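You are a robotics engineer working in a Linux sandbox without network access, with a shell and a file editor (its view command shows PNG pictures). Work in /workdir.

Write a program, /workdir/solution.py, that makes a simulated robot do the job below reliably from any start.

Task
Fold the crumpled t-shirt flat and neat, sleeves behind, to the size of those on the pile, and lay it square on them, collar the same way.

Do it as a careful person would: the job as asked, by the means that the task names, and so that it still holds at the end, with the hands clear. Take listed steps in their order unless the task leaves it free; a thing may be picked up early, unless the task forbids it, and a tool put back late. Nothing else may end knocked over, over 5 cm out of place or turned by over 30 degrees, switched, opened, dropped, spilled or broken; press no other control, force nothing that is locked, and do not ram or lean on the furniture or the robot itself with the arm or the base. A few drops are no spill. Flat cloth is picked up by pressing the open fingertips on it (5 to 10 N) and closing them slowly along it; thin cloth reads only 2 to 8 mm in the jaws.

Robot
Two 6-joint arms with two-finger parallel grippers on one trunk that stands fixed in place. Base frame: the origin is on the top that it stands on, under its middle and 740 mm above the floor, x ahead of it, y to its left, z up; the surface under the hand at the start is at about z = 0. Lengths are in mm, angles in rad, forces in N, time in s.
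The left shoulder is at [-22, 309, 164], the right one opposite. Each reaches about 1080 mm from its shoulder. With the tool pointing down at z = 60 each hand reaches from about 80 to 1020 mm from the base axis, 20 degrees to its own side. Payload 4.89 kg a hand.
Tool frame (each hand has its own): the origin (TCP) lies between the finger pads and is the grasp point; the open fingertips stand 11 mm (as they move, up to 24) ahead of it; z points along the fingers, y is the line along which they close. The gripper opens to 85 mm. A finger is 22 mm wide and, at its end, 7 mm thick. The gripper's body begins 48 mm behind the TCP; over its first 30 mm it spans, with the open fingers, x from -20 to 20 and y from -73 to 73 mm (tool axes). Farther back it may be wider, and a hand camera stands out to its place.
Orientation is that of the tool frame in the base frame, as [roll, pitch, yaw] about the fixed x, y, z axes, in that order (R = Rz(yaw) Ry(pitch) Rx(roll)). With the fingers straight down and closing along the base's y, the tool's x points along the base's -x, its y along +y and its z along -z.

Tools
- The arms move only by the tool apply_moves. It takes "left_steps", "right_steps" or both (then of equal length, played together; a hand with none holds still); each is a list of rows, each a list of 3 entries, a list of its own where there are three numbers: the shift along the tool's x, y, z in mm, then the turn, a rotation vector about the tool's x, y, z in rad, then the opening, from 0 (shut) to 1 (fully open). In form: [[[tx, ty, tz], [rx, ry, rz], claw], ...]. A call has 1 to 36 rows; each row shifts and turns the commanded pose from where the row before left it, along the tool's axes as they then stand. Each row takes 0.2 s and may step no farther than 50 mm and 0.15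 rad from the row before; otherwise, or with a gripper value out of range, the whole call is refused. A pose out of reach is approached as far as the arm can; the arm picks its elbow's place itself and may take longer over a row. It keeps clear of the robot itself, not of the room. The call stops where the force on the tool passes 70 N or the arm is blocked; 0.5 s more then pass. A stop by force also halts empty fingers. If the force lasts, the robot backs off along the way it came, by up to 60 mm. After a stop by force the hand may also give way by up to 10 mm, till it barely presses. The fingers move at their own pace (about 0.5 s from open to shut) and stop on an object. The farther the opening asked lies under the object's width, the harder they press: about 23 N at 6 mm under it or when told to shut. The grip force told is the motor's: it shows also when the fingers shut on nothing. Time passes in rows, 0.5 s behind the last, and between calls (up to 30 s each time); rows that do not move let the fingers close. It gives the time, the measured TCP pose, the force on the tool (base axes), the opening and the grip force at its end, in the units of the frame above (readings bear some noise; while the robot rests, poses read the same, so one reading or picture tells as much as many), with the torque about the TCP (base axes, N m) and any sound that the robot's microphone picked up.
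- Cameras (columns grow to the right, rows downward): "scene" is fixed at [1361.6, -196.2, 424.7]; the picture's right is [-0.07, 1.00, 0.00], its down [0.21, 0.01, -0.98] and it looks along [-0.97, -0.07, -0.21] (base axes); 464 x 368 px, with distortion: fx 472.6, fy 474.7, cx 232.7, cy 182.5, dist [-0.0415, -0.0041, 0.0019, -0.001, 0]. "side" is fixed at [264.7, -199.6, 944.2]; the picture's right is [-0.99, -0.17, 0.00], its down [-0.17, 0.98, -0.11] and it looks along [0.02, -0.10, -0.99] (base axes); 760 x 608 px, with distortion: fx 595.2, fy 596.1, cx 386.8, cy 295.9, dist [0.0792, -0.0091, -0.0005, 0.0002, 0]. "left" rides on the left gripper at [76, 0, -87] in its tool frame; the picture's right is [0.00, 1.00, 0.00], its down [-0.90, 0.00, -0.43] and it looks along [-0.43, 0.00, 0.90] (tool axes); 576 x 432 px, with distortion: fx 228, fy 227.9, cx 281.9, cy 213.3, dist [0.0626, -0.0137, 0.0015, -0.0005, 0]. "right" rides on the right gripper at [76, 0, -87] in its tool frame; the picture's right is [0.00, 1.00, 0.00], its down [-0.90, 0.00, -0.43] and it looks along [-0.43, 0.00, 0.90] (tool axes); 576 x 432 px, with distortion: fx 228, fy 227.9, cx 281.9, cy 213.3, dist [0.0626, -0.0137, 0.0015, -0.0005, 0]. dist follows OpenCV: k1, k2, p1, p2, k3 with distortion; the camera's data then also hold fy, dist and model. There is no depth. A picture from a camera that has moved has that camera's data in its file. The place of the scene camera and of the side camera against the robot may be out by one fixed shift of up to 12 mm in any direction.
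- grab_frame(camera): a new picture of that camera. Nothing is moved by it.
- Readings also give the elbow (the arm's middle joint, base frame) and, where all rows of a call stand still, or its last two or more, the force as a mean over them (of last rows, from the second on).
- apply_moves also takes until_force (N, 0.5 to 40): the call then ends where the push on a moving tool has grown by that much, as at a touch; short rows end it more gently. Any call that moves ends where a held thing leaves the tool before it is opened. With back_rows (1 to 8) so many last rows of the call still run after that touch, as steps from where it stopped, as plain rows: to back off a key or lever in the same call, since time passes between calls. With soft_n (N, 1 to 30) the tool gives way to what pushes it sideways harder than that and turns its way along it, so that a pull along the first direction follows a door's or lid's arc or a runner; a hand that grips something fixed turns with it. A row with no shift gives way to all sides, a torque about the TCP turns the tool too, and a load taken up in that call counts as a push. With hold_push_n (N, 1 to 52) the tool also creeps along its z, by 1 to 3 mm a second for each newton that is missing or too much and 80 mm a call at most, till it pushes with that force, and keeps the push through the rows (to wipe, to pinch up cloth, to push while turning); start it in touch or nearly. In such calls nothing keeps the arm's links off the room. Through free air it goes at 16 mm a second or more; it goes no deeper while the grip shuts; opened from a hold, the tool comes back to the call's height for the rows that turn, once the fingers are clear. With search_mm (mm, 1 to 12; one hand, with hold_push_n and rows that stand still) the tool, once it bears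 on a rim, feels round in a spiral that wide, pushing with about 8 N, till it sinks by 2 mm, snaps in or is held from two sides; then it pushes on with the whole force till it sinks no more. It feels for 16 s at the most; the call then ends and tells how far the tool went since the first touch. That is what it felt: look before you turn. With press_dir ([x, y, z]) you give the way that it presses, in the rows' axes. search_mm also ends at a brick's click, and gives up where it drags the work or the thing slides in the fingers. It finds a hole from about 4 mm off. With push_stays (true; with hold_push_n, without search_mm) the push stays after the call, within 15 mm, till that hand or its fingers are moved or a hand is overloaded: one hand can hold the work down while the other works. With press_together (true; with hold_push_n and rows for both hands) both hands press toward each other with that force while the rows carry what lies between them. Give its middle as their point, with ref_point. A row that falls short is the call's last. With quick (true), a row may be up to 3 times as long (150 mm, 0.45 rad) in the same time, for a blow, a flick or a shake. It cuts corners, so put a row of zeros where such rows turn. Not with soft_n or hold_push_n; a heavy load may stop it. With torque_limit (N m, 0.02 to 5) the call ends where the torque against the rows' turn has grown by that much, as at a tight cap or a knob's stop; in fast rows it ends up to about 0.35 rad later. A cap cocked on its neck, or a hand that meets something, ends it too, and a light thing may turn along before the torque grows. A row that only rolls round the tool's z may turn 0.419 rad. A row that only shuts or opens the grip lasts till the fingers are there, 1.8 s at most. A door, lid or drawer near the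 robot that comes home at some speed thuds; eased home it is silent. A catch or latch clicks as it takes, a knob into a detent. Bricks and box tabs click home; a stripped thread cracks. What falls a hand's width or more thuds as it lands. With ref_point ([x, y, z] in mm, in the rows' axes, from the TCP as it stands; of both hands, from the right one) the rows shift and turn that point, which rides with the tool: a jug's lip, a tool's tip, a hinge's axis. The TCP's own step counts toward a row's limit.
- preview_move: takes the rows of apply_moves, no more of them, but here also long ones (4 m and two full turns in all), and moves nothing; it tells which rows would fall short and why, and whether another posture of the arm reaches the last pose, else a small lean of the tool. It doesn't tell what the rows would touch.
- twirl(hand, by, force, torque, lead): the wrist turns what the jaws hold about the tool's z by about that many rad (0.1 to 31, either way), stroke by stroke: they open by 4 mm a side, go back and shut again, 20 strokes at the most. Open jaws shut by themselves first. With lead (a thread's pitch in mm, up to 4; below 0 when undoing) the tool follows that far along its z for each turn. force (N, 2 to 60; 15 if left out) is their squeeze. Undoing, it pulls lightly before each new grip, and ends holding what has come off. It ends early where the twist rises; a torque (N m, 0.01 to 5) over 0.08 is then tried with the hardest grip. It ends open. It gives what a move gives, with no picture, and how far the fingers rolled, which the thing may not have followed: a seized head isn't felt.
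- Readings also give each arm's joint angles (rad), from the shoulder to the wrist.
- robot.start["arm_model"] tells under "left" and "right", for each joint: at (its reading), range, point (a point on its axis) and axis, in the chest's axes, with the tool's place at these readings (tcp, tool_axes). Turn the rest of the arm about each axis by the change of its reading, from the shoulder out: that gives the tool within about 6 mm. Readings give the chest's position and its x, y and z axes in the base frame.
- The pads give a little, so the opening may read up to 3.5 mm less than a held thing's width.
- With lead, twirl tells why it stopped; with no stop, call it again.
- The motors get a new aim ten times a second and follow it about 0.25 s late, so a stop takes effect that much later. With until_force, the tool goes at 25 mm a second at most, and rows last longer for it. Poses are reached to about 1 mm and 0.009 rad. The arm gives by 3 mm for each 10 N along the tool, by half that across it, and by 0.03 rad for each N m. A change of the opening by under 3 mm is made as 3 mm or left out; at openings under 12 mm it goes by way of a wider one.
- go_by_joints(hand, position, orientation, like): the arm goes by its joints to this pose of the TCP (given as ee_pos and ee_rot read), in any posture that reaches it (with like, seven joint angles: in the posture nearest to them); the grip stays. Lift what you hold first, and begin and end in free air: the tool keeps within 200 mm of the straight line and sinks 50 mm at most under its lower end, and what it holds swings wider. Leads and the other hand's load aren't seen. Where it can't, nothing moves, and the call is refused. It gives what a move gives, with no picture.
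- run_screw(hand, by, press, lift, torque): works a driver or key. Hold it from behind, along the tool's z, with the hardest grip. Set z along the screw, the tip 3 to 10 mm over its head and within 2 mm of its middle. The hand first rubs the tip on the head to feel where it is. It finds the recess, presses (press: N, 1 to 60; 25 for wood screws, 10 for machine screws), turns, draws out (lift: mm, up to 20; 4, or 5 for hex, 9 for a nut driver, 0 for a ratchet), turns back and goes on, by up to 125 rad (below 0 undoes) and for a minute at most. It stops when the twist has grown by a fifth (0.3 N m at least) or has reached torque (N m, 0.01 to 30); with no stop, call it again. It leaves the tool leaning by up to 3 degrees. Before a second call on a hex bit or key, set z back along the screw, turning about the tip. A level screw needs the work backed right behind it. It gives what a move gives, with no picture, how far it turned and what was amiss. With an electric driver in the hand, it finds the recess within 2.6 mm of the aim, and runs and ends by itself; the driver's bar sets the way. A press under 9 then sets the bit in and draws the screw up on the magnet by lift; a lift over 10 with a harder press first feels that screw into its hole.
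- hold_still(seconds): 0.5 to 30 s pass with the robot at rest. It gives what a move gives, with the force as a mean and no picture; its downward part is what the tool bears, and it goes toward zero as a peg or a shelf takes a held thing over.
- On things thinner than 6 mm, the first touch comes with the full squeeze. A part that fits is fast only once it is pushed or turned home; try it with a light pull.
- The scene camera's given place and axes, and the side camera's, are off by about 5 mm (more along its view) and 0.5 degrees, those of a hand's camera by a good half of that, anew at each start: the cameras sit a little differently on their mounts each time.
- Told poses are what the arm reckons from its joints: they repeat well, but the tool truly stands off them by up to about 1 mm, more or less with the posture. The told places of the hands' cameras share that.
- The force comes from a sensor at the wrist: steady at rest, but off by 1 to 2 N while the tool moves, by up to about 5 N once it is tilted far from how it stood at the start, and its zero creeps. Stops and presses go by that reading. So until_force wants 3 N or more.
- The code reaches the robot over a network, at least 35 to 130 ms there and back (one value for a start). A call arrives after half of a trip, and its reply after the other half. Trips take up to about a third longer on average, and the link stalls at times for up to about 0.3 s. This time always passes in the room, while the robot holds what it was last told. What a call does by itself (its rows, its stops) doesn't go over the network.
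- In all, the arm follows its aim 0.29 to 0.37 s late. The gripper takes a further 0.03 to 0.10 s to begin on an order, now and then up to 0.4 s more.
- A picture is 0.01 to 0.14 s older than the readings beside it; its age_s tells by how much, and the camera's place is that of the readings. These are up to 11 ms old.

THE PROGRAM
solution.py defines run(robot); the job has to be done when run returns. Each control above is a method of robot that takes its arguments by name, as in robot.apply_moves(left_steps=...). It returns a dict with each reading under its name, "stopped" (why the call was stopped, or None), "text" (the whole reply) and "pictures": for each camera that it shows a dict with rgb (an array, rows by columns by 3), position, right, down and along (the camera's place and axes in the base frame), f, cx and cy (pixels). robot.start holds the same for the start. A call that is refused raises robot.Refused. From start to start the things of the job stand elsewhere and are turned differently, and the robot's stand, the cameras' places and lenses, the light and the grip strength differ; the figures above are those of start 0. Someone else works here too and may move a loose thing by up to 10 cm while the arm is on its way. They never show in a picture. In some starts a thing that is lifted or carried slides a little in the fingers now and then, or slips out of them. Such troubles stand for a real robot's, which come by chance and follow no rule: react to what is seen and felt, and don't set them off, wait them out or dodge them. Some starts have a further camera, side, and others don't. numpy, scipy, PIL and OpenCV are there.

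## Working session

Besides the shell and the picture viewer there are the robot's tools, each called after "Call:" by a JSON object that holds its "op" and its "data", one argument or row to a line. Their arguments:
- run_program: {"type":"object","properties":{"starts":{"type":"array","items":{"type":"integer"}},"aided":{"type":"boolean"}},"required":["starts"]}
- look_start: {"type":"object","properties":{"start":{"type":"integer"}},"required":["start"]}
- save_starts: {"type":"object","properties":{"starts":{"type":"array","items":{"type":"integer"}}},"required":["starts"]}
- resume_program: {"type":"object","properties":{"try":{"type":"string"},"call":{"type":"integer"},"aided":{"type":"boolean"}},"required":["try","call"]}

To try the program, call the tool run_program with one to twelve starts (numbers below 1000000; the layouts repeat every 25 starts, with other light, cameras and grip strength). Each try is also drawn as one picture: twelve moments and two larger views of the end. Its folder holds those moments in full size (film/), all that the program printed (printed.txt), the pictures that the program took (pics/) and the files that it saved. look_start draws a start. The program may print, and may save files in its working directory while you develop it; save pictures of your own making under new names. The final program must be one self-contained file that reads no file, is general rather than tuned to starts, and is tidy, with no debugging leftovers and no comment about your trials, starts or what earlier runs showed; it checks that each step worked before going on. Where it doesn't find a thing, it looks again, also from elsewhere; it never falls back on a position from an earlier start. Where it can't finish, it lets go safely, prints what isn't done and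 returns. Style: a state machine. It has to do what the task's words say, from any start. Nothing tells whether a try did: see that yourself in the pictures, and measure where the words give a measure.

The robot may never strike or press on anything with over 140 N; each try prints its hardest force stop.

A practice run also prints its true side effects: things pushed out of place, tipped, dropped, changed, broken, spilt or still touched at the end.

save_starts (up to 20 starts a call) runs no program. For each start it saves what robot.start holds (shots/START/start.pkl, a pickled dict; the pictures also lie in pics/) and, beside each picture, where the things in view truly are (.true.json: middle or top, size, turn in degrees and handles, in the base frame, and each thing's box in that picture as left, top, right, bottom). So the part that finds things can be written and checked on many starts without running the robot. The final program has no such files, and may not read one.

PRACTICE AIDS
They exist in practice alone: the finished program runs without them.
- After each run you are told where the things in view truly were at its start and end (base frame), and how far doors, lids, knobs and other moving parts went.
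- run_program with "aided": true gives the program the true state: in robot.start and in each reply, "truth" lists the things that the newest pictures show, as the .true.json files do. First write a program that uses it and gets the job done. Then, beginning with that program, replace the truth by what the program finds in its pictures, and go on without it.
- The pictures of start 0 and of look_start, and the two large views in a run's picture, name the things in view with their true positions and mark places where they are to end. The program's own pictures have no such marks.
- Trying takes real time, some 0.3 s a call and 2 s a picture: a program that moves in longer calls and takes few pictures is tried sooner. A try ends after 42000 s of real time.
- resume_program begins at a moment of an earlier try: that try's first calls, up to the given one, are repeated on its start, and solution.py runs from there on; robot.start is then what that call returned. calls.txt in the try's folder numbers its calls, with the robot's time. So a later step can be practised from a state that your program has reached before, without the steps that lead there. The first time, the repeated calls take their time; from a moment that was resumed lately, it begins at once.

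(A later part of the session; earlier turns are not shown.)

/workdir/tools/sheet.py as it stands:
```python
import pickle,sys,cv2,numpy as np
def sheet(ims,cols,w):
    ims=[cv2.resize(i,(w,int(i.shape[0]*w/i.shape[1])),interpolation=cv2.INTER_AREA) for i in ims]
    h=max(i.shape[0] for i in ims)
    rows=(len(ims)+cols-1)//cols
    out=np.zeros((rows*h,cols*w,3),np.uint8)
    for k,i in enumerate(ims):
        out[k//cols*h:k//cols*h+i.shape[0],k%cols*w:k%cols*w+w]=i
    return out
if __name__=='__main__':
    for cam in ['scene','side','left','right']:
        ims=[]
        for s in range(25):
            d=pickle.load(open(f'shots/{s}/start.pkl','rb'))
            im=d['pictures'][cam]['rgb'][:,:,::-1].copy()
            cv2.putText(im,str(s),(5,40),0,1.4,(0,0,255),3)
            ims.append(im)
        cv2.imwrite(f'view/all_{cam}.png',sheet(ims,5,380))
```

```bash
cd /workdir; cat src/see.py; cat src/dev.py src/e10.py; cat src/e9.py
```

```text
class Outline:
    """A t-shirt's outline, flat or folded down to a size: u across from the middle, v down from the collar's tips."""
    LENGTH, HALF, NECK = 660.0, 236.0, (0.0, 17.0)
    SIDE = np.array([(0, 17), (45, 12), (78, 0), (93, 18), (206, 68), (365, 185), (277, 307), (HALF, 283), (HALF, LENGTH)])
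    CELL, LOW = 4.0, np.array([-1000.0, -700.0])
    AROUND = np.stack(np.meshgrid(*[[0, -1, 1]] * 3), -1).reshape(-1, 3) * [1 / 280, 1, 1]

    def __init__(self, width=None, length=LENGTH):
        side = self.SIDE if width is None else np.r_[self.SIDE[:4], [(width / 2, self.top(width / 2)), (width / 2, length)]]
        self.corners = np.r_[side, side[:0:-1] * [-1, 1]]
        inside = np.zeros((2000, 2000), np.uint8)
        cv2.fillPoly(inside, [np.round(self.corners - self.LOW).astype(np.int32)], 1)
        self.field = np.ascontiguousarray(signed_distance(inside)[::int(self.CELL), ::int(self.CELL)])

    def outside(self, u, v):
        """How far points lie outside the outline; below zero within it."""
        column, row = (((np.atleast_2d(w) - low) / self.CELL).astype(np.float32) for w, low in zip((u, v), self.LOW))
        return cv2.remap(self.field, column, row, cv2.INTER_LINEAR, borderMode=cv2.BORDER_REPLICATE)

    @classmethod
    def top(cls, u):
        return float(np.interp(abs(u), cls.SIDE[:6, 0], cls.SIDE[:6, 1]))

    @staticmethod
    def material(poses, spots):
        """The (u, v) of spots; a pose is the shirt's turn and the (u, v) of the spots' origin."""
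        turn, u, v = (np.reshape(poses, (-1, 3))[:, k, None].astype(np.float32) for k in range(3))
        a, b = np.asarray(spots, np.float32).reshape(-1, 2).T
        return u + b * np.cos(turn) + a * np.sin(turn), v + b * np.sin(turn) - a * np.cos(turn)

    @staticmethod
    def spots(pose, points):
        du, dv = (np.reshape(points, (-1, 2)) - pose[1:]).T
        return np.c_[du * math.sin(pose[0]) - dv * math.cos(pose[0]), du * math.cos(pose[0]) + dv * math.sin(pose[0])]

    def settle(self, pose, spots, weights, stiffness=0.0, steps=(8, 6, 4, 3, 2, 1, 1)):
        """The pose near a given one that best lays the outline on spots of a border."""
        first = pose
        for step in steps:
            tries = pose + self.AROUND * step
            costs = np.minimum(np.abs(self.outside(*self.material(tries, spots))), 10 + 2 * step) @ weights
            pose = tries[np.argmin(costs / weights.sum() + stiffness * np.abs(tries - first) @ [280, 1, 1])]
        return pose


class Frame:
    """Axes on the table: a along a line, b to its right."""

    def __init__(self, origin, along):
        self.origin, self.along = np.asarray(origin, float), unit(along)
        self.across, self.stretch = self.along[::-1] * [1, -1], 1.0

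    def local(self, places):
        return (np.reshape(places, (-1, 2)) - self.origin) @ np.array([self.along / self.stretch, self.across]).T

    def world(self, spots):
        return self.origin + np.reshape(spots, (-1, 2)) @ np.array([self.along * self.stretch, self.across])


class Sight:
    """What one look shows of the loose shirt: where it lies, and where the table is bare."""

    def __init__(self, plan, cloth, known):
        self.plan, self.cloth = plan, cloth
        self.bare = known & (1 - cloth)
        self.gap = signed_distance(cloth) * plan.CELL
        self.middle = plan.xy[cloth > 0].mean(0)
        self.rim = plan.places(rim(cloth))
        self.border = self.rim[plan.sample(cv2.erode(known | cloth, disc(3)), self.rim) > 0]
        self.area = float(cloth.sum()) * plan.CELL ** 2

    def depth(self, places):
        return -self.plan.sample(self.gap, places)

    def inward(self, place, depth):
        """The nearest place that lies so deep within the cloth, and the way in."""
        deep = self.plan.xy[self.gap <= -min(depth, -self.gap.min())]
        grip = deep[np.argmin(np.linalg.norm(deep - place, axis=1))].astype(float)
        cloth = self.plan.xy[self.cloth > 0]
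        return grip, heading(cloth[np.linalg.norm(cloth - grip, axis=1) < 90].mean(0) - place)

    def print_area(self, corners):
        """How much print shows on the cloth within some corners."""
        zone = cv2.fillConvexPoly(np.zeros_like(self.cloth), self.plan.pixels(corners), 1) > 0
        return float((zone & (self.gap < -8) & (self.plan.tint < 0.5) & self.plan.seen).sum()) * self.plan.CELL ** 2


FLAT = Outline()
Grip = namedtuple("Grip", "point place half cost")


class Lay:
    """The outline fitted to a shirt that lies folded over once, along the line that it was held by."""
    MIRROR, STRETCHES = np.array([[1, 1], [1, -1]]), (0.97, 0.985, 1.0, 1.015, 1.03, 1.045)

    def __init__(self, sight, held, points=None):
        """held are the places where the hands let go, points the (u, v) that they held, if known."""
        self.sight, self.points = sight, None if points is None else np.abs(points)
        self.crease = self.find_crease(held)
        sparse = np.zeros(sight.cloth.shape, bool)
        sparse[::18, ::18] = True
        groups = [sight.border[::max(1, len(sight.border) // 130)], sight.plan.xy[sparse & (sight.gap < -12)],
                  sight.plan.xy[sparse & (sight.bare > 0) & (sight.gap > 12) & (sight.gap < 170)]]
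        groups = [spots[spots[:, 1] > 18] for spots in map(self.crease.local, groups)]
        self.kind = np.concatenate([np.full(len(spots), k) for k, spots in enumerate(groups)])
        self.spots = np.concatenate(groups)
        self.held = self.crease.local(held) * [1, 0]
        nearest = np.linalg.norm(self.spots[:, None] - self.held, axis=2).min(1)
        weights = np.interp(nearest, [60, 200], [0.3 if points is None else 0.8, 1.0]) * np.array([1.0, 0.5, 0.5])[self.kind]
        self.weights = (weights / max(weights[self.kind == 0].sum(), 1)).astype(np.float32)
        self.halves, self.misfit = self.search() if len(groups[0]) > 20 else (np.zeros((2, 3)), 9.0)
        self.collar = None
        collar, support = self.fitted(Outline.NECK, range(-60, 61, 15), 0.0)
        if support > 0.65:
            self.collar = collar

    def find_crease(self, held):
        crease = Frame(np.mean(held, axis=0), np.subtract(*held))
        for band in (70, 25, 10):
            a, b = crease.local(self.sight.border).T
            on = (np.abs(a) < dist(*held) / 2 - 50) & (np.abs(b) < band)
            if on.sum() > 30:
                slope, offset = np.polyfit(a[on], b[on], 1)
                crease = Frame(crease.origin + offset * crease.across, crease.along + slope * crease.across)
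        return crease

    def misfits(self, halves, stretch, cap, step=1):
        """How badly each pair of poses, for the half as it lies and the half folded over, explains the sight."""
        spots, kind = self.spots[::step] / [stretch, 1], self.kind[::step]
        out = np.minimum(*(FLAT.outside(*FLAT.material(halves[:, k], spots * self.MIRROR[k])) for k in (0, 1)))
        wrong = np.maximum(out * (kind != 2), -out * (kind != 1))
        u, v = FLAT.material(halves.mean(1), self.held)
        off = FLAT.outside(u, v) if self.points is None else np.hypot(np.abs(u) - self.points[:, 0], v - self.points[:, 1]) - 15
        loose = np.clip(off - 30, 0, 100).sum(1)
        apart = np.abs(halves[:, 0] - halves[:, 1]) @ [280, 1, 1]
        return np.minimum(wrong, cap) @ self.weights[::step] * step / cap + loose / 400 + apart / 1000 + abs(stretch - 1) / 2

    def refine(self, halves, stretch, rounds):
        moves = np.concatenate([Outline.AROUND[:, None] * np.array(which)[:, None] for which in ((1, 1), (1, 0), (0, 1))])
        for step, cap, keep in rounds:
            tries = halves[:keep, None] + moves * step
            costs = self.misfits(tries.reshape(-1, 2, 3), stretch, cap).reshape(len(tries), -1)
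            halves = tries[range(len(tries)), costs.argmin(1)][np.argsort(costs.min(1))]
        return float(costs.min()), stretch, halves

    def search(self):
        """Tries all poses coarsely, then refines the best with the shirt a little longer or shorter."""
        grid = np.meshgrid(np.radians(np.arange(-180, 180, 6)), np.arange(0, 250, 25), np.arange(50, 660, 25))
        halves = np.stack(grid, -1).reshape(-1, 1, 3).repeat(2, axis=1)
        halves = halves[np.argsort(self.misfits(halves, 1.0, 45, 2))]
        halves = self.refine(halves, 1.0, ((14, 40, 120), (12, 35, 100), (10, 30, 70), (8, 30, 50)))[2]
        rounds = ((12, 25, 24), (8, 25, 16), (8, 25, 10), (6, 25, 8), (4, 25, 5), (4, 25, 3), (2, 25, 2), (2, 25, 1), (1, 25, 1))
        misfit, self.crease.stretch, halves = min(self.refine(halves, stretch, rounds) for stretch in self.STRETCHES)
        self.held[:, 0] /= self.crease.stretch
        return halves[0], misfit

    def half_of(self, point):
        return int(sum(FLAT.spots(pose, point)[0, 1] for pose in self.halves) < 0)

    def on_half(self, half, pose, points):
        return self.crease.world(FLAT.spots(pose, points) * self.MIRROR[half])

    def place(self, point, pose=None):
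        half = self.half_of(point)
        return self.on_half(half, self.halves[half] if pose is None else pose, point)[0]

    def fitted(self, point, shifts=(0,), stiffness=0.06):
        """The pose by the border round one point alone, and how much of that border bears it out."""
        half = self.half_of(point)
        by_collar = self.collar is not None and point[1] < 200 and half == self.half_of(Outline.NECK)
        pose = self.collar if by_collar else self.halves[half]
        centre = FLAT.spots(pose, point)[0]
        spots = self.crease.local(self.sight.border)
        spots = spots[spots[:, 1] > 18] * self.MIRROR[half] - centre
        if len(spots) == 0:
            return pose, 0.0
        weights = np.exp(-(np.sum(spots ** 2, axis=1) / 140 ** 2) ** 2) + 1e-6
        poses = [FLAT.settle(np.r_[pose[0], point] + [0, shift, 0], spots, weights, stiffness) for shift in shifts]
        off = np.abs(FLAT.outside(*FLAT.material(poses, spots)))
        best = np.argmin(np.minimum(off, 12) @ weights)
        return np.r_[poses[best][0], np.ravel(FLAT.material(poses[best], -centre))], (off[best] < 7) @ weights * Plan.CELL / 250

    def locate(self, point):
        pose, support = self.fitted(point)
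        return self.place(point, pose), support

    def grip(self, point):
        """A pinch at a point of the shirt, if nothing but that part of it would be caught."""
        place, support = self.locate(point)
        a, b = self.crease.local(place)[0]
        other = 1 - self.half_of(point)
        clear = FLAT.outside(*FLAT.material(self.halves[other], [a, b] * self.MIRROR[other]))[0, 0]
        if b < 40 or clear < (4 if point[1] < 200 else 14) or support < 0.35 or self.sight.depth(place)[0] < 4:
            return None
        return Grip(point, place, 1 - other, 60 * max(0.0, 0.7 - support) + 1.2 * max(0.0, 26 - clear))

    def ends(self):
        """The (u, v) at the two ends of the crease, where the hands laid it down."""
        return np.array(FLAT.material(self.halves.mean(0), self.held))[:, 0].T

    def way(self, grip, step=(0, 1)):
        """The heading of a step in (u, v) from a grip."""
        return heading(np.subtract(*self.on_half(grip.half, self.halves[grip.half], [step, (0, 0)])))

    def lies_lengthwise(self):
        """Whether the crease runs down one side of the shirt, with the collar to the right."""
        return self.misfit < 0.45 and abs(wrap(self.halves[0, 0] - math.pi)) < 0.35 and abs(self.halves[:, 1].mean()) > 70

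    def far_side(self):
        return 1 if self.halves[:, 1].mean() < 0 else -1

    def creases(self):
        """How far from the shirt's middle a lengthwise crease runs, at the hem and at the shoulder."""
        hem, top = (self.fitted(point)[0] for point in ((self.far_side() * Outline.HALF, Outline.LENGTH), Outline.NECK))
        return np.array([abs(u - (v - at) * math.tan(turn)) for (turn, u, at), v in ((hem, 640), (top, 60))])

    def shows_front(self):
        """Whether the print or the deep curve of the front's neck band is to be seen."""
        half = self.half_of(Outline.NECK)
        pose = self.halves[half] if self.collar is None else self.collar
        turns = np.linspace(-0.5, 1.05, 30) * self.far_side()
        band = np.concatenate([np.c_[wide * np.sin(turns), 5 + deep * np.cos(turns)] for wide, deep in ((84, 90), (66, 70))])
        darkness = max(-self.sight.plan.sample(self.sight.plan.grain, self.on_half(half, pose, band + shift)).mean()
                       for shift in np.mgrid[-6:7:3, -10:11:2].reshape(2, -1).T)
        chest = self.on_half(half, pose, [(-110, 140), (110, 140), (110, 240), (-110, 240)])
        self.darkness = darkness
        return darkness > 0.0075 or self.sight.print_area(chest) > 100


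def median(values, otherwise):
    return float(np.median(values)) if len(values) else otherwise


class Packet:
    """A folded shirt's silhouette: its size, and axes with a from the collar's tips to the far end."""

    def __init__(self, sight, along=None):
        middle, sides, angle = cv2.minAreaRect(sight.rim.astype(np.float32))
        ways = [direction(math.radians(angle) + k * QUARTER) for k in range(4)]
        ways = ways[int(sides[0] < sides[1])::2] if along is None else [max(ways, key=lambda way: way @ along)]
        border = sight.border if len(sight.border) > 50 else sight.rim
        self.misfit, self.frame, self.width, self.length = min((self.fit(border, middle, way) for way in ways), key=lambda f: f[0])
        self.border = self.frame.local(border)
        a, b = self.border.T
        self.bulge = float(max(np.abs(b).max() - self.width / 2, a.max() - self.length, -a.min()))

    @property
    def middle(self):
        return self.frame.world([self.length / 2, 0])[0]

    def corners(self, end, inset):
        """The two spots on one end's edge that lie so far in from the sides, the one at +b first."""
        spots = []
        for way in (1, -1):
            a, b = self.border.T * np.array([[1], [way]])
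            away = np.abs(a - end) - (Outline.top(self.width / 2) if end == 0 else 0)
            across = median(b[(b > self.width / 4) & (away > 20) & (away < 70)], self.width / 2) - inset
            spots.append((median(a[(away < 70) & (np.abs(b - across) < 7)], end or Outline.top(across)), way * across))
        return np.array(spots)

    @staticmethod
    def fit(border, middle, way):
        frame = Frame(middle, way)
        for _ in range(2):
            a, b = frame.local(border).T
            sides = [(side * b > 0.3 * np.ptp(b)) & (a > a.min() + 70) & (a < a.max() - 25) for side in (1, -1)]
            if min(on.sum() for on in sides) < 12:
                return math.inf, frame, 0.0, 0.0
            lines = [np.polyfit(a[on], b[on], 1) for on in sides]
            slope, offset = np.mean(lines, axis=0)
            frame = Frame(frame.origin + offset * frame.across, frame.along + slope * frame.across)
        width = float(lines[0][1] - lines[1][1])
        a, b = frame.local(border).T
        top = (a < a.min() + 70) & (np.abs(b) < width / 2 - 15)
        shoulders = median(a[top] - [Outline.top(u) for u in b[top]], a.min())
        length = median(a[(a > a.max() - 50) & (np.abs(b) < width / 2 - 25)], a.max()) - shoulders
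        frame = Frame(frame.origin + shoulders * frame.along, frame.along)
        a, b = frame.local(border).T
        return float(np.abs(Outline(width, length).outside(b, a)).mean()), frame, width, length

import pickle, time
class Enough(Exception): pass
class DevRobot:
    def __init__(s,robot):
        s.limit=1e9; s.r=robot; s.start=dict(robot.start); s.start.setdefault('chest position',[0,0,164]); s.start.setdefault('arm_model',{h:{'point':[[60,y,0]]} for h,y in zip(HANDS,(420,-420))}); s.Refused=robot.Refused; s.t0=time.time(); s.f=open('log.txt','w'); s.n=0; s.last=dict(robot.start); s.tag=''; s.calls=0
    def log(s,*a): print(*a,file=s.f,flush=True)
    def shirt(s):
        t=[t for t in (s.last.get('truth') or []) if 'neck' in t]
        return t[0] if t else None
    def apply_moves(s,**kw):
        if s.last.get('time',0)>s.limit: raise Enough()
        rep=s.r.apply_moves(**kw); s.calls+=1
        s.last.update({k:v for k,v in rep.items() if k!='truth'})
        n=max(len(v) for k,v in kw.items() if k.endswith('steps'))
        f=lambda v:'['+' '.join('%.0f'%x for x in v)+']'
        g=lambda v:'['+' '.join('%.1f'%x for x in v)+']'
        s.log(f"#{s.calls} [{time.time()-s.t0:5.0f}] t={rep['time']} {s.tag} n={n} {'push' if 'hold_push_n' in kw else ''}",*[f"{h[0].upper()}{f(rep[h+'_ee_pos'])} w{rep[h+'_width']} F{g(rep[h+'_contact_force'])}" for h in HANDS], 'STOP '+rep['stopped'][:90] if rep['stopped'] else '')
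        known=('time','left_','right_','chest','left joints','right joints','stops so far','stopped in','hardest press')
        extra=[l for l in rep['text'].split('\n') if l and not l.startswith(known)]
        if extra: s.log('     text:',' | '.join(extra)[:500])
        return rep
    def grab_frame(s,camera):
        rep=s.r.grab_frame(camera=camera); s.calls+=1
        if rep.get('truth'): s.last['truth']=rep['truth']
        s.n+=1
        p=dict(rep['pictures'][camera]); p['state']={k:v for k,v in s.last.items() if k not in('pictures','text')}; p['camera']=camera
        p['png']=cv2.imencode('.png',np.asarray(p.pop('rgb')))[1]
        pickle.dump(p,open(f'p{s.n:03d}_{s.tag}_{camera}.pkl','wb'))
        t=s.shirt()
        s.log(f"#{s.calls} pic {s.n} {camera} {s.tag}",([[round(x) for x in c] for c in t['own_corners']+[t['neck']]],t['lies_open']) if t and rep.get('truth') else '')
        return rep
    def __getattr__(s,name):
        def call(**kw):
            s.calls+=1
            return getattr(s.r,name)(**kw)
        return call

def dev_top(plan,marks=(),label='',box=(0,620,-900,480),scale=1.0):
    im=np.clip(plan.colour*[215,208,190],0,255).astype('u1')
    i0,i1=[int((x-plan.LOW[0])/2) for x in box[:2]]; j0,j1=[int((y-plan.LOW[1])/2) for y in box[2:]]
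    im=im[i0:i1,j0:j1][::-1,::-1,::-1].copy()
    def px(p): return (int(((box[3]-p[1])/2-0.5)*scale),int(((box[1]-p[0])/2-0.5)*scale))
    for x in range(-300,1000,100):
        for y in range(-1100,800,100): cv2.circle(im,px((x,y)),1,(0,0,255),-1)
    for m in marks:
        if isinstance(m[0],str):
            cv2.circle(im,px(m[1]),3,m[2],1); cv2.putText(im,m[0],(px(m[1])[0]+4,px(m[1])[1]-3),0,0.4,m[2],1)
        else: cv2.polylines(im,[np.array([px(q) for q in m[0]])],True,m[1],1)
    cv2.putText(im,label,(4,14),0,0.45,(255,0,255),1)
    return im

STATES=('find_pile','survey','draw_out','lay_rope','take_tail','fetch','take_side','spread','fold_far_side','take_hem','fold_across','take_packet','stack','inspect','recover','look_again')
def instrument(job,r,limit=1e9):
    count=[0]
    def wrapped(name,f):
        def g():
            r.tag=name
            if r.last.get('time',0)>limit and name in('draw_out','take_side'): raise Enough()
            r.log('--',name,'at call',r.calls); sight,pile=job.sight,job.pile
            nxt=None
            try: nxt=f()
            finally:
              if job.sight is not None and job.sight is not sight:
                count[0]+=1; mk=[]; lab=f"{count[0]} t={r.last.get('time')} {name}>{getattr(nxt,'tag',None)}"
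                t=r.shirt()
                if t: mk+=[(n,c,(0,255,255)) for n,c in zip(['HR','HL','SL','SR','N'],t['own_corners']+[t['neck']])]
                lay=job.lay
                if name=='survey' and lay:
                    O=FLAT.corners; O=np.concatenate([np.linspace(a,b,20) for a,b in zip(O,np.roll(O,-1,0))])
                    mk.append(([lay.place(p) for p in O],(0,255,0)))
                    lab+=f' mis {lay.misfit:.2f} lw {lay.lies_lengthwise()} up {job.face_up}'
                    if lay.lies_lengthwise(): lab+=f' fr {lay.shows_front()} {lay.darkness*1000:.0f} cr {lay.creases().round()}'
                    r.log('   halves',lay.halves.round(2).tolist(),lay.crease.stretch,'ends',lay.ends().round().tolist(),'grips',getattr(nxt,'tag','')=='take_side' and [(g.point.round().tolist(),g.half,round(g.cost)) for g in job.grips])
                if getattr(nxt,'tag','')=='take_side': mk+=[(f'{q.point[0]:.0f},{q.point[1]:.0f}',q.place,(255,255,255)) for q in job.grips]
                if getattr(nxt,'tag','')=='draw_out': mk.append(('tip' if job.points is None else str(job.points[1].round()),list(job.poses.values())[0],(255,255,255)))
                if name in('take_hem','take_packet','look_at_strip','look_at_packet') and job.packet:
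                    s=job.packet; lab+=f' w {s.width:.0f} l {s.length:.0f} bulge {s.bulge:.0f} mis {s.misfit:.1f} at {s.frame.world([s.length/2,0]).round()} {math.degrees(heading(s.frame.along)):.1f}'
                    mk.append((s.frame.world(Outline(s.width,s.length).corners[:,::-1]),(0,255,0)))
                if job.pile: mk.append((job.pile.frame.world(Outline(job.pile.width,job.pile.length).corners[:,::-1]),(0,128,255)))
                r.log('  ',lab); cv2.imwrite(f'v{count[0]:02d}.jpg',dev_top(job.sight.plan,mk,lab))
              if job.pile is not pile:
                p=job.pile; r.log('   pile',p.frame.world([p.length/2,0]).round(),round(math.degrees(heading(p.frame.along)),1),round(p.width),round(p.length),'top',job.pile_top,'edge',job.edge)
            return nxt
        g.tag=name
        return g
    for name in STATES:
        if hasattr(job,name): setattr(job,name,wrapped(name,getattr(job,name)))
LAY={(309,-197):0,(304,-154):1,(289,-202):2,(281,-151):3,(270,-202):4,(284,-181):5,(298,-200):6,(241,-172):7,(286,-156):8,(326,-277):9,(274,-186):10,(296,-235):11,(338,-174):12,(284,-185):13,(244,-181):14,(261,-191):15,(275,-183):16,(286,-202):17,(322,-139):18,(305,-229):19,(340,-270):20,(293,-207):21,(346,-225):22,(314,-205):23,(260,-186):24}
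def layout(r):
    if not r.shirt(): return -1
    c=r.shirt()['centre']; return LAY[min(LAY,key=lambda k:dist(k,c))]

def dev_setup(job,y=292):
    job.edge=550.; job.pile_top=38.
    p=Packet.__new__(Packet); p.frame=Frame((163,y),(1,0)); p.width,p.length=279.,363.; job.pile=p
    plan=Plan([]); job.pile_patch=cv2.fillPoly(np.zeros(plan.seen.shape,np.uint8),[plan.pixels(p.frame.world(Outline(310,410).corners[:,::-1]-[20,0]))],1)

def run(robot):
    r=DevRobot(robot); r.log(time.ctime()); r.limit=290
    job=Job(r); k=layout(r)
    job.LEAN,job.WIPE,job.DROP=((0.4,45.,46.),(0.4,0.,42.),(0.55,48.,40.))[k%3]
    job.BOTH_ENDS=6.4
    r.log('layout',k,job.LEAN,job.WIPE,job.DROP)
    def watch():
        if r.tag in('fold_far_side','fold_across','stack'):
            for c in ('right','left','scene'): r.grab_frame(camera=c)
    job.watch=watch
    job.is_neat=lambda length: job.packet and abs(job.packet.width-job.pile.width)<45 and job.packet.bulge<45 and abs(job.packet.length-length)<45
    def inspect():
        x,y=job.pile.middle
        job.go({"left": [x+20,y-20,530], "right": [470,-150,330]})
        r.hold_still(seconds=1.0)
        for c in ('left','right','scene'): r.grab_frame(camera=c)
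        r.log('FINAL',r.shirt())
    job.inspect=inspect
    instrument(job,r,limit=178)
    try: job.run()
    except (Enough,GiveUp) as e: r.log('END',repr(e))
    except Exception:
        import traceback; r.log(traceback.format_exc()); print('crash')
    r.log(time.ctime())

def run(robot):
    r=DevRobot(robot); r.log(time.ctime()); r.limit=175
    job=Job(r); dev_setup(job,298); rig=job.rig
    for a in rig.arm.values(): a.opening=0.42
    job.sight=job.see_shirt([rig.picture('left')],12.0); job.packet=p=Packet(job.sight,np.array([0,-1.]))
    r.log('packet',p.width,p.length,p.frame.origin,p.frame.along)
    def hanging():
        for c in ('right','left','scene'): r.grab_frame(camera=c)
    job.hanging=hanging
    def inspect():
        x,y=job.pile.frame.world([job.pile.length/2,0])[0]
        job.go({"left": [x+20,y-20,530], "right": [420,-120,250]})
        for c in ('left','scene'): r.grab_frame(camera=c)
        t=r.shirt(); r.log('FINAL',t)
    job.inspect=inspect
    job.recover=lambda: None
    instrument(job,r)
    try: job.run(job.turn_packet)
    except (Enough,GiveUp) as e: r.log('END',repr(e))
    except Exception:
        import traceback; r.log(traceback.format_exc()); print('crash')
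    r.log(time.ctime())
```

```bash
cd /workdir; ls tools src runs | head -150; cat tools/z.py; cat tools/fin.py; cat tools/show.py; cat tools/vs.py; cat tools/sm.sh; ls runs/021_start55 runs/021_start55/pics | head -120
```

```text
runs:
004_start0
005_start0
005_start1
005_start2
006_start0
007_start0
007_start1
007_start10
007_start11
007_start12
007_start2
007_start3
007_start4
007_start5
007_start6
007_start8
007_start9
008_start0
008_start1
008_start10
008_start11
008_start12
008_start2
008_start3
008_start4
008_start5
008_start6
008_start8
008_start9
009_start12
010_start8
011_start12
012_start12
013_start12
014_start12
015_start12
016_start13
016_start14
016_start15
016_start16
016_start17
016_start18
016_start19
016_start20
016_start21
016_start22
016_start23
016_start24
017_start12
018_start12
019_start25
019_start26
019_start27
019_start28
019_start29
019_start30
019_start31
019_start33
019_start34
019_start35
019_start36
019_start37
020_start38
020_start39
020_start40
020_start41
020_start42
020_start43
020_start44
020_start45
020_start46
020_start47
020_start48
020_start49
021_start50
021_start51
021_start52
021_start53
021_start54
021_start55
021_start56
021_start58
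021_start59
021_start60
021_start61
021_start62

src:
base0.py
core.py
core_old.py
dev.py
e1.py
e10.py
e2.py
e3.py
e4.py
e5.py
e6.py
e7.py
e8.py
e9.py
job.py
job_P.py
job_P2.py
job_T.py
job_V1.py
job_X.py
job_Y.py
see.py
see_V1.py
see_Y.py
solution_019.py

tools:
cache.py
fin.py
geo.py
kin.py
lays.py
lib.py
mock.py
mock2.py
mock3.py
sheet.py
show.py
sm.sh
t10.py
t11.py
t12.py
t13.py
t14.py
t15.py
t16.py
t17.py
t18.py
t19.py
t20.py
t21.py
t22.py
t7.py
t8.py
t9.py
vs.py
vv.py
z.py
import sys; sys.path.insert(0,'tools')
from lib import *
m=module(('core','see','job','dev')); d=pickle.load(open('shots/0/start.pkl','rb'))
def V(f):
    p=loadp(f); st={**d,**p['state']}; v=m.View(p,p['camera'],{h:m.Arm(h,st) for h in m.HANDS}); v.state=st; return v
def G(run,*ns): return [V(glob.glob(f'runs/{run}/p{n:03d}*')[0]) for n in ns]
def crop(f,box,scale):
    im=loadp(glob.glob(f)[0])['rgb'][box[1]:box[3],box[0]:box[2],::-1]; return cv2.resize(im,None,fx=scale,fy=scale,interpolation=cv2.INTER_CUBIC)
exec(open('tools/z.py').read())
def topview(run,n,z,py=298,box=(100,620,-320,480),s=2):
    v=G(run,n)[0]; p=m.Plan([v],z)
    t=[t for t in v.state.get('truth') or [] if 'neck' in t]; mk=[]
    if t:
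        t=t[0]; mk=[(k,c,(0,255,255)) for k,c in zip(['HR','HL','SL','SR','N'],t['own_corners']+[t['neck']])]
        mk.append(([c[:2] for c in t['corners']],(0,255,0)))
    mk.append((m.Frame((163,py),(1,0)).world(m.Outline(279,363).corners[:,::-1]),(0,128,255)))
    return cv2.resize(m.dev_top(p,mk,'',box=box),None,fx=s,fy=s,interpolation=cv2.INTER_CUBIC)
import sys,glob,pickle,cv2,numpy as np
sys.path.insert(0,'/workdir/tools')
from sheet import sheet
def load(f):
    if f.endswith('.pkl'):
        p=pickle.load(open(f,'rb')); return (cv2.imdecode(p['png'],1) if 'png' in p else p['rgb'])[:,:,::-1].copy()
    return cv2.imread(f)
if __name__=='__main__':
    cols=int(sys.argv[1]); w=int(sys.argv[2]); ims=[]
    for f in sys.argv[3:]:
        im=load(f); im=cv2.resize(im,(w,int(im.shape[0]*w/im.shape[1])),interpolation=cv2.INTER_AREA if im.shape[1]>w else cv2.INTER_CUBIC)
        t=f.split('/'); cv2.putText(im,(t[1] if len(t)>2 else '')+' '+t[-1][:-4],(3,14),0,0.45,(0,0,255),1); ims.append(im)
    cv2.imwrite('/workdir/view/a.png',sheet(ims,cols,w))
import sys,glob,cv2,numpy as np
sys.path.insert(0,'/workdir/tools')
from sheet import sheet
run=sys.argv[1]; first=int(sys.argv[2]); cols=int(sys.argv[3]); rows=[]
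for n in sys.argv[4:]:
    fs=sorted(glob.glob(f'/workdir/runs/{run}_start{n}/v*.jpg'))[first-1:first-1+cols]
    ims=[cv2.imread(f) for f in fs]
    ims=[np.vstack([im[:20,0:470],im[20:290,170:640]]) for im in ims]
    for im in ims: cv2.putText(im,n,(3,285),0,0.6,(0,0,255),2)
    ims+=[np.zeros((290,470,3),'u1')]*(cols-len(ims)); rows.append(np.hstack(ims))
cv2.imwrite('/workdir/view/a.png',np.vstack(rows))
#!/bin/bash
# usage: sm.sh RUN starts...
run=$1; shift
for n in "$@"; do echo "== $n"; grep -v '^#\|^--\|text:\|^Tue\|^Wed\|halves\|  pile\|FINAL' runs/${run}_start$n/log.txt | cut -c1-150; grep STOP runs/${run}_start$n/log.txt | grep -v find_pile | head -4 | sed 's/\[ *[0-9]*\] //; s/F\[[^]]*\]//g' | cut -c1-170; done
runs/021_start55:
calls.txt
film
film.png
log.txt
p001_find_pile_left.pkl
p002_find_pile_right.pkl
p003_find_pile_left.pkl
p004_survey_left.pkl
p005_survey_right.pkl
p006_take_tail_right.pkl
p007_survey_left.pkl
p008_survey_right.pkl
p009_take_tail_left.pkl
p010_survey_right.pkl
p011_survey_left.pkl
p012_survey_right.pkl
p013_survey_left.pkl
p014_survey_right.pkl
p015_fold_far_side_right.pkl
p016_fold_far_side_left.pkl
p017_fold_far_side_scene.pkl
p018_take_hem_left.pkl
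p019_take_hem_right.pkl
p020_fold_across_left.pkl
p021_fold_across_right.pkl
p022_fold_across_right.pkl
p023_fold_across_left.pkl
p024_fold_across_scene.pkl
p025_take_packet_left.pkl
p026_take_packet_left.pkl
p027_stack_right.pkl
p028_stack_left.pkl
p029_stack_scene.pkl
p030_stack_right.pkl
p031_stack_left.pkl
p032_stack_scene.pkl
p033_stack_right.pkl
p034_stack_left.pkl
p035_stack_scene.pkl
p036_inspect_left.pkl
p037_inspect_right.pkl
p038_inspect_scene.pkl
pics
printed.txt
solution.py
v01.jpg
v02.jpg
v03.jpg
v04.jpg
v05.jpg
v06.jpg
v07.jpg
v08.jpg
v09.jpg
v10.jpg

runs/021_start55/pics:
000_left.json
000_left.png
000_right.json
000_right.png
000_scene.json
000_scene.png
000_side.json
000_side.png
002_left.json
002_left.png
003_right.json
003_right.png
008_left.json
008_left.png
010_left.json
010_left.png
011_right.json
011_right.png
020_right.json
020_right.png
033_left.json
033_left.png
034_right.json
034_right.png
043_left.json
043_left.png
054_right.json
054_right.png
065_left.json
065_left.png
066_right.json
066_right.png
077_left.json
077_left.png
078_right.json
078_right.png
086_right.json
086_right.png
087_left.json
087_left.png
088_scene.json
088_scene.png
091_left.json
091_left.png
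092_right.json
092_right.png
098_left.json
098_left.png
099_right.json
099_right.png
101_right.json
101_right.png
102_left.json
102_left.png
103_scene.json
103_scene.png
107_left.json
107_left.png
110_left.json
110_left.png
115_right.json
115_right.png
```

```bash
cd /workdir; sed -n '/fold_far_side at call/,$p' runs/021_start55/log.txt | cut -c1-200; python tools/show.py 2 760 runs/021_start55/v07.jpg runs/021_start55/v08.jpg runs/021_start55/p015* runs/021_start55/p016* runs/021_start55/p017* runs/021_start55/p018*
```

```text
-- fold_far_side at call 60
#61 [ 4622] t=142.6 fold_far_side n=11  L[527 -175 28] w35.6 F[-0.2 -0.5 0.6] R[522 -716 27] w35.6 F[0.3 -0.8 0.5] 
#62 [ 4799] t=146.2 fold_far_side n=9 push L[528 -175 26] w2.8 F[0.7 -0.3 5.9] R[523 -717 26] w1.9 F[-1.4 1.0 7.0] 
#63 [ 4901] t=147.9 fold_far_side n=5  L[528 -175 26] w2.8 F[1.0 -0.2 6.2] R[515 -712 26] w41.2 F[-0.3 -0.2 -0.1] 
#64 [ 5077] t=151.4 fold_far_side n=9 push L[528 -175 26] w2.8 F[0.6 -0.4 5.6] R[516 -712 26] w3.1 F[0.7 -1.1 6.9] 
#65 [ 5205] t=154.1 fold_far_side n=10  L[443 -159 35] w2.5 F[0.3 -1.1 1.8] R[340 -700 34] w3.7 F[-0.8 -0.7 0.3] 
#66 pic 15 right fold_far_side ([[295, -132, 8], [483, -146, 18], [461, -711, 3], [355, -684, 4], [292, -799, 2]], 0.55)
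#67 pic 16 left fold_far_side ([[295, -132, 8], [483, -146, 18], [461, -711, 3], [355, -683, 4], [292, -799, 2]], 0.55)
#68 pic 17 scene fold_far_side ([[295, -132, 8], [483, -146, 18], [461, -711, 3], [355, -683, 4], [292, -799, 2]], 0.55)
#69 [ 5283] t=155.5 fold_far_side n=1  L[443 -159 35] w35.6 F[0.3 -0.6 1.2] R[340 -700 34] w35.3 F[-0.6 -1.3 0.7] 
-- take_hem at call 69
#70 [ 5329] t=158.6 take_hem n=11  L[298 -79 556] w35.6 F[0.2 0.0 0.2] R[327 -578 556] w35.6 F[-0.3 0.5 -0.1] 
#71 pic 18 left take_hem ([[295, -133, 8], [488, -151, 17], [458, -712, 3], [354, -682, 5], [291, -799, 2]], 0.55)
#72 pic 19 right take_hem ([[295, -133, 8], [488, -151, 17], [458, -712, 3], [354, -682, 5], [291, -799, 2]], 0.55)
#73 [ 5374] t=163.6 take_hem n=19  L[467 -163 29] w35.6 F[0.0 0.5 5.9] R[220 -142 27] w35.6 F[-0.4 -0.2 4.1] 
#74 [ 5763] t=171.3 take_hem n=9 push L[467 -164 30] w7.8 F[-1.0 0.6 7.2] R[220 -142 28] w7.1 F[0.4 -0.9 7.1] 
   8 t=171.3 take_hem>fold_across w 278 l 673 bulge 31 mis 4.0 at [[ 320. -469.]] 85.9
-- fold_across at call 74
#75 [ 5998] t=176.8 fold_across n=19  L[519 42 307] w5.9 F[-0.5 -0.2 -0.2] R[264 40 309] w6.8 F[-0.3 0.5 -0.6] 
#76 pic 20 left fold_across ([[337, 58, 290], [525, 43, 300], [522, -231, 3], [416, -207, 5], [359, -327, 2]], 0.34)
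#77 pic 21 right fold_across ([[337, 58, 290], [525, 43, 300], [522, -231, 3], [416, -207, 5], [359, -327, 2]], 0.34)
#78 [ 6191] t=180.9 fold_across n=15  L[473 -276 42] w6.5 F[-0.3 -1.0 3.9] R[222 -231 42] w6.8 F[0.9 -0.3 1.8] 
#79 pic 22 right fold_across ([[294, -231, 21], [479, -275, 35], [522, -231, 2], [416, -207, 5], [359, -326, 2]], 0.3)
#80 pic 23 left fold_across ([[294, -231, 21], [479, -276, 35], [522, -231, 2], [416, -207, 5], [359, -326, 2]], 0.3)
#81 pic 24 scene fold_across ([[294, -231, 21], [479, -276, 35], [522, -231, 2], [416, -207, 5], [359, -326, 2]], 0.3)
#82 [ 6298] t=183.1 fold_across n=1  L[472 -276 39] w35.3 F[-0.5 -0.5 1.1] R[222 -231 41] w36.0 F[-0.2 0.2 0.3] 
   9 t=183.1 fold_across>take_packet
-- take_packet at call 82
#83 [ 6367] t=187.4 take_packet n=17  L[367 -147 446] w35.3 F[0.0 -0.6 -0.4] R[428 -620 329] w36.0 F[-0.8 -0.2 0.4] 
#84 [ 6371] t=190.0 take_packet n=5  L[372 284 527] w35.3 F[0.3 -0.6 -0.1] R[428 -620 329] w36.0 F[-0.9 0.1 0.3] 
#85 pic 25 left take_packet ([[299, -253, 30], [474, -315, 29], [522, -227, 2], [416, -203, 5], [361, -323, 2]], 0.3)
#86 [ 6377] t=192.9 take_packet n=5  L[387 -146 528] w35.3 F[0.6 -0.2 0.9] R[428 -620 329] w36.0 F[-0.9 0.1 -0.2] 
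#87 pic 26 left take_packet ([[299, -253, 30], [474, -315, 29], [522, -227, 2], [416, -203, 5], [361, -323, 2]], 0.3)
#88 [ 6425] t=197.9 take_packet n=20  L[473 -286 31] w44.0 F[-0.3 0.2 6.8] R[216 -249 31] w43.7 F[0.1 0.4 7.8] 
#89 [ 6732] t=206.2 take_packet n=10 push L[473 -286 33] w8.1 F[-0.4 0.9 6.8] R[217 -249 33] w6.8 F[1.8 0.0 5.2] 
   10 t=206.2 take_packet>stack w 304 l 349 bulge 25 mis 5.3 at [[ 359. -156.]] 87.4
   pile [[344. 299.]] 0.6 282 367 top 38.3 edge 548.0
-- stack at call 89
#90 [ 6925] t=214.5 stack n=32  L[540 433 354] w7.1 F[-0.1 0.1 0.2] R[543 169 359] w4.7 F[-0.8 -0.3 -0.9] 
#91 pic 27 right stack ([[564, 238, 351], [553, 440, 324], [549, 479, -216], [595, 232, -216], [557, 274, -315]], 0.07)
#92 pic 28 left stack ([[560, 240, 352], [553, 440, 324], [547, 483, -216], [602, 247, -214], [557, 276, -315]], 0.08)
#93 pic 29 scene stack ([[560, 239, 351], [553, 440, 324], [542, 486, -215], [608, 253, -214], [552, 277, -316]], 0.08)
#94 [ 7042] t=219.4 stack n=20  L[261 430 75] w7.1 F[1.9 0.6 1.7] R[265 166 78] w4.7 F[1.6 0.3 -0.2] 
#95 pic 30 right stack ([[252, 234, 73], [259, 438, 44], [551, 477, -216], [593, 241, -217], [544, 291, -314]], 0.31)
#96 pic 31 left stack ([[252, 234, 73], [259, 438, 44], [551, 477, -216], [593, 240, -217], [541, 291, -314]], 0.31)
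#97 pic 32 scene stack ([[252, 234, 73], [259, 438, 44], [551, 477, -216], [593, 240, -217], [541, 291, -314]], 0.31)
#98 [ 7077] t=220.8 stack n=1  L[260 430 75] w21.1 F[-0.4 1.0 1.4] R[265 166 78] w21.7 F[0.5 0.3 0.1] 
#99 [ 7119] t=222.5 stack n=5  L[213 429 74] w21.7 F[1.7 1.1 1.0] R[216 165 78] w21.7 F[1.0 0.3 -0.5] 
#100 pic 33 right stack ([[222, 232, 55], [223, 434, 47], [554, 478, -210], [594, 241, -218], [545, 301, -312]], 0.33)
#101 pic 34 left stack ([[222, 232, 55], [223, 434, 47], [553, 478, -210], [594, 242, -218], [544, 301, -312]], 0.33)
#102 pic 35 scene stack ([[222, 232, 55], [223, 434, 47], [553, 478, -210], [594, 242, -218], [543, 301, -312]], 0.33)
-- inspect at call 102
#103 [ 7163] t=225.8 inspect n=11  L[361 278 526] w21.1 F[-0.6 -0.3 0.0] R[468 -151 330] w21.7 F[0.1 -0.1 0.1] 
#105 pic 36 left inspect ([[223, 233, 56], [207, 452, 46], [553, 480, -212], [593, 242, -219], [543, 298, -314]], 0.33)
#106 pic 37 right inspect ([[223, 233, 56], [207, 452, 46], [553, 480, -212], [593, 242, -219], [543, 298, -314]], 0.33)
#107 pic 38 scene inspect ([[223, 233, 56], [207, 452, 46], [553, 480, -212], [593, 242, -219], [543, 298, -314]], 0.33)
FINAL {'name': 'blue work t-shirt', 'centre': [485.0, 308.0, -65.0], 'corners': [[592.0, 160.0, -271.0], [578.0, 484.0, -210.0], [207.0, 452.0, 46.0], [211.0, 157.0, 41.0]], 'top_z': 71.0, 'own_corner
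Tue Dec 29 18:04:52 2026
```

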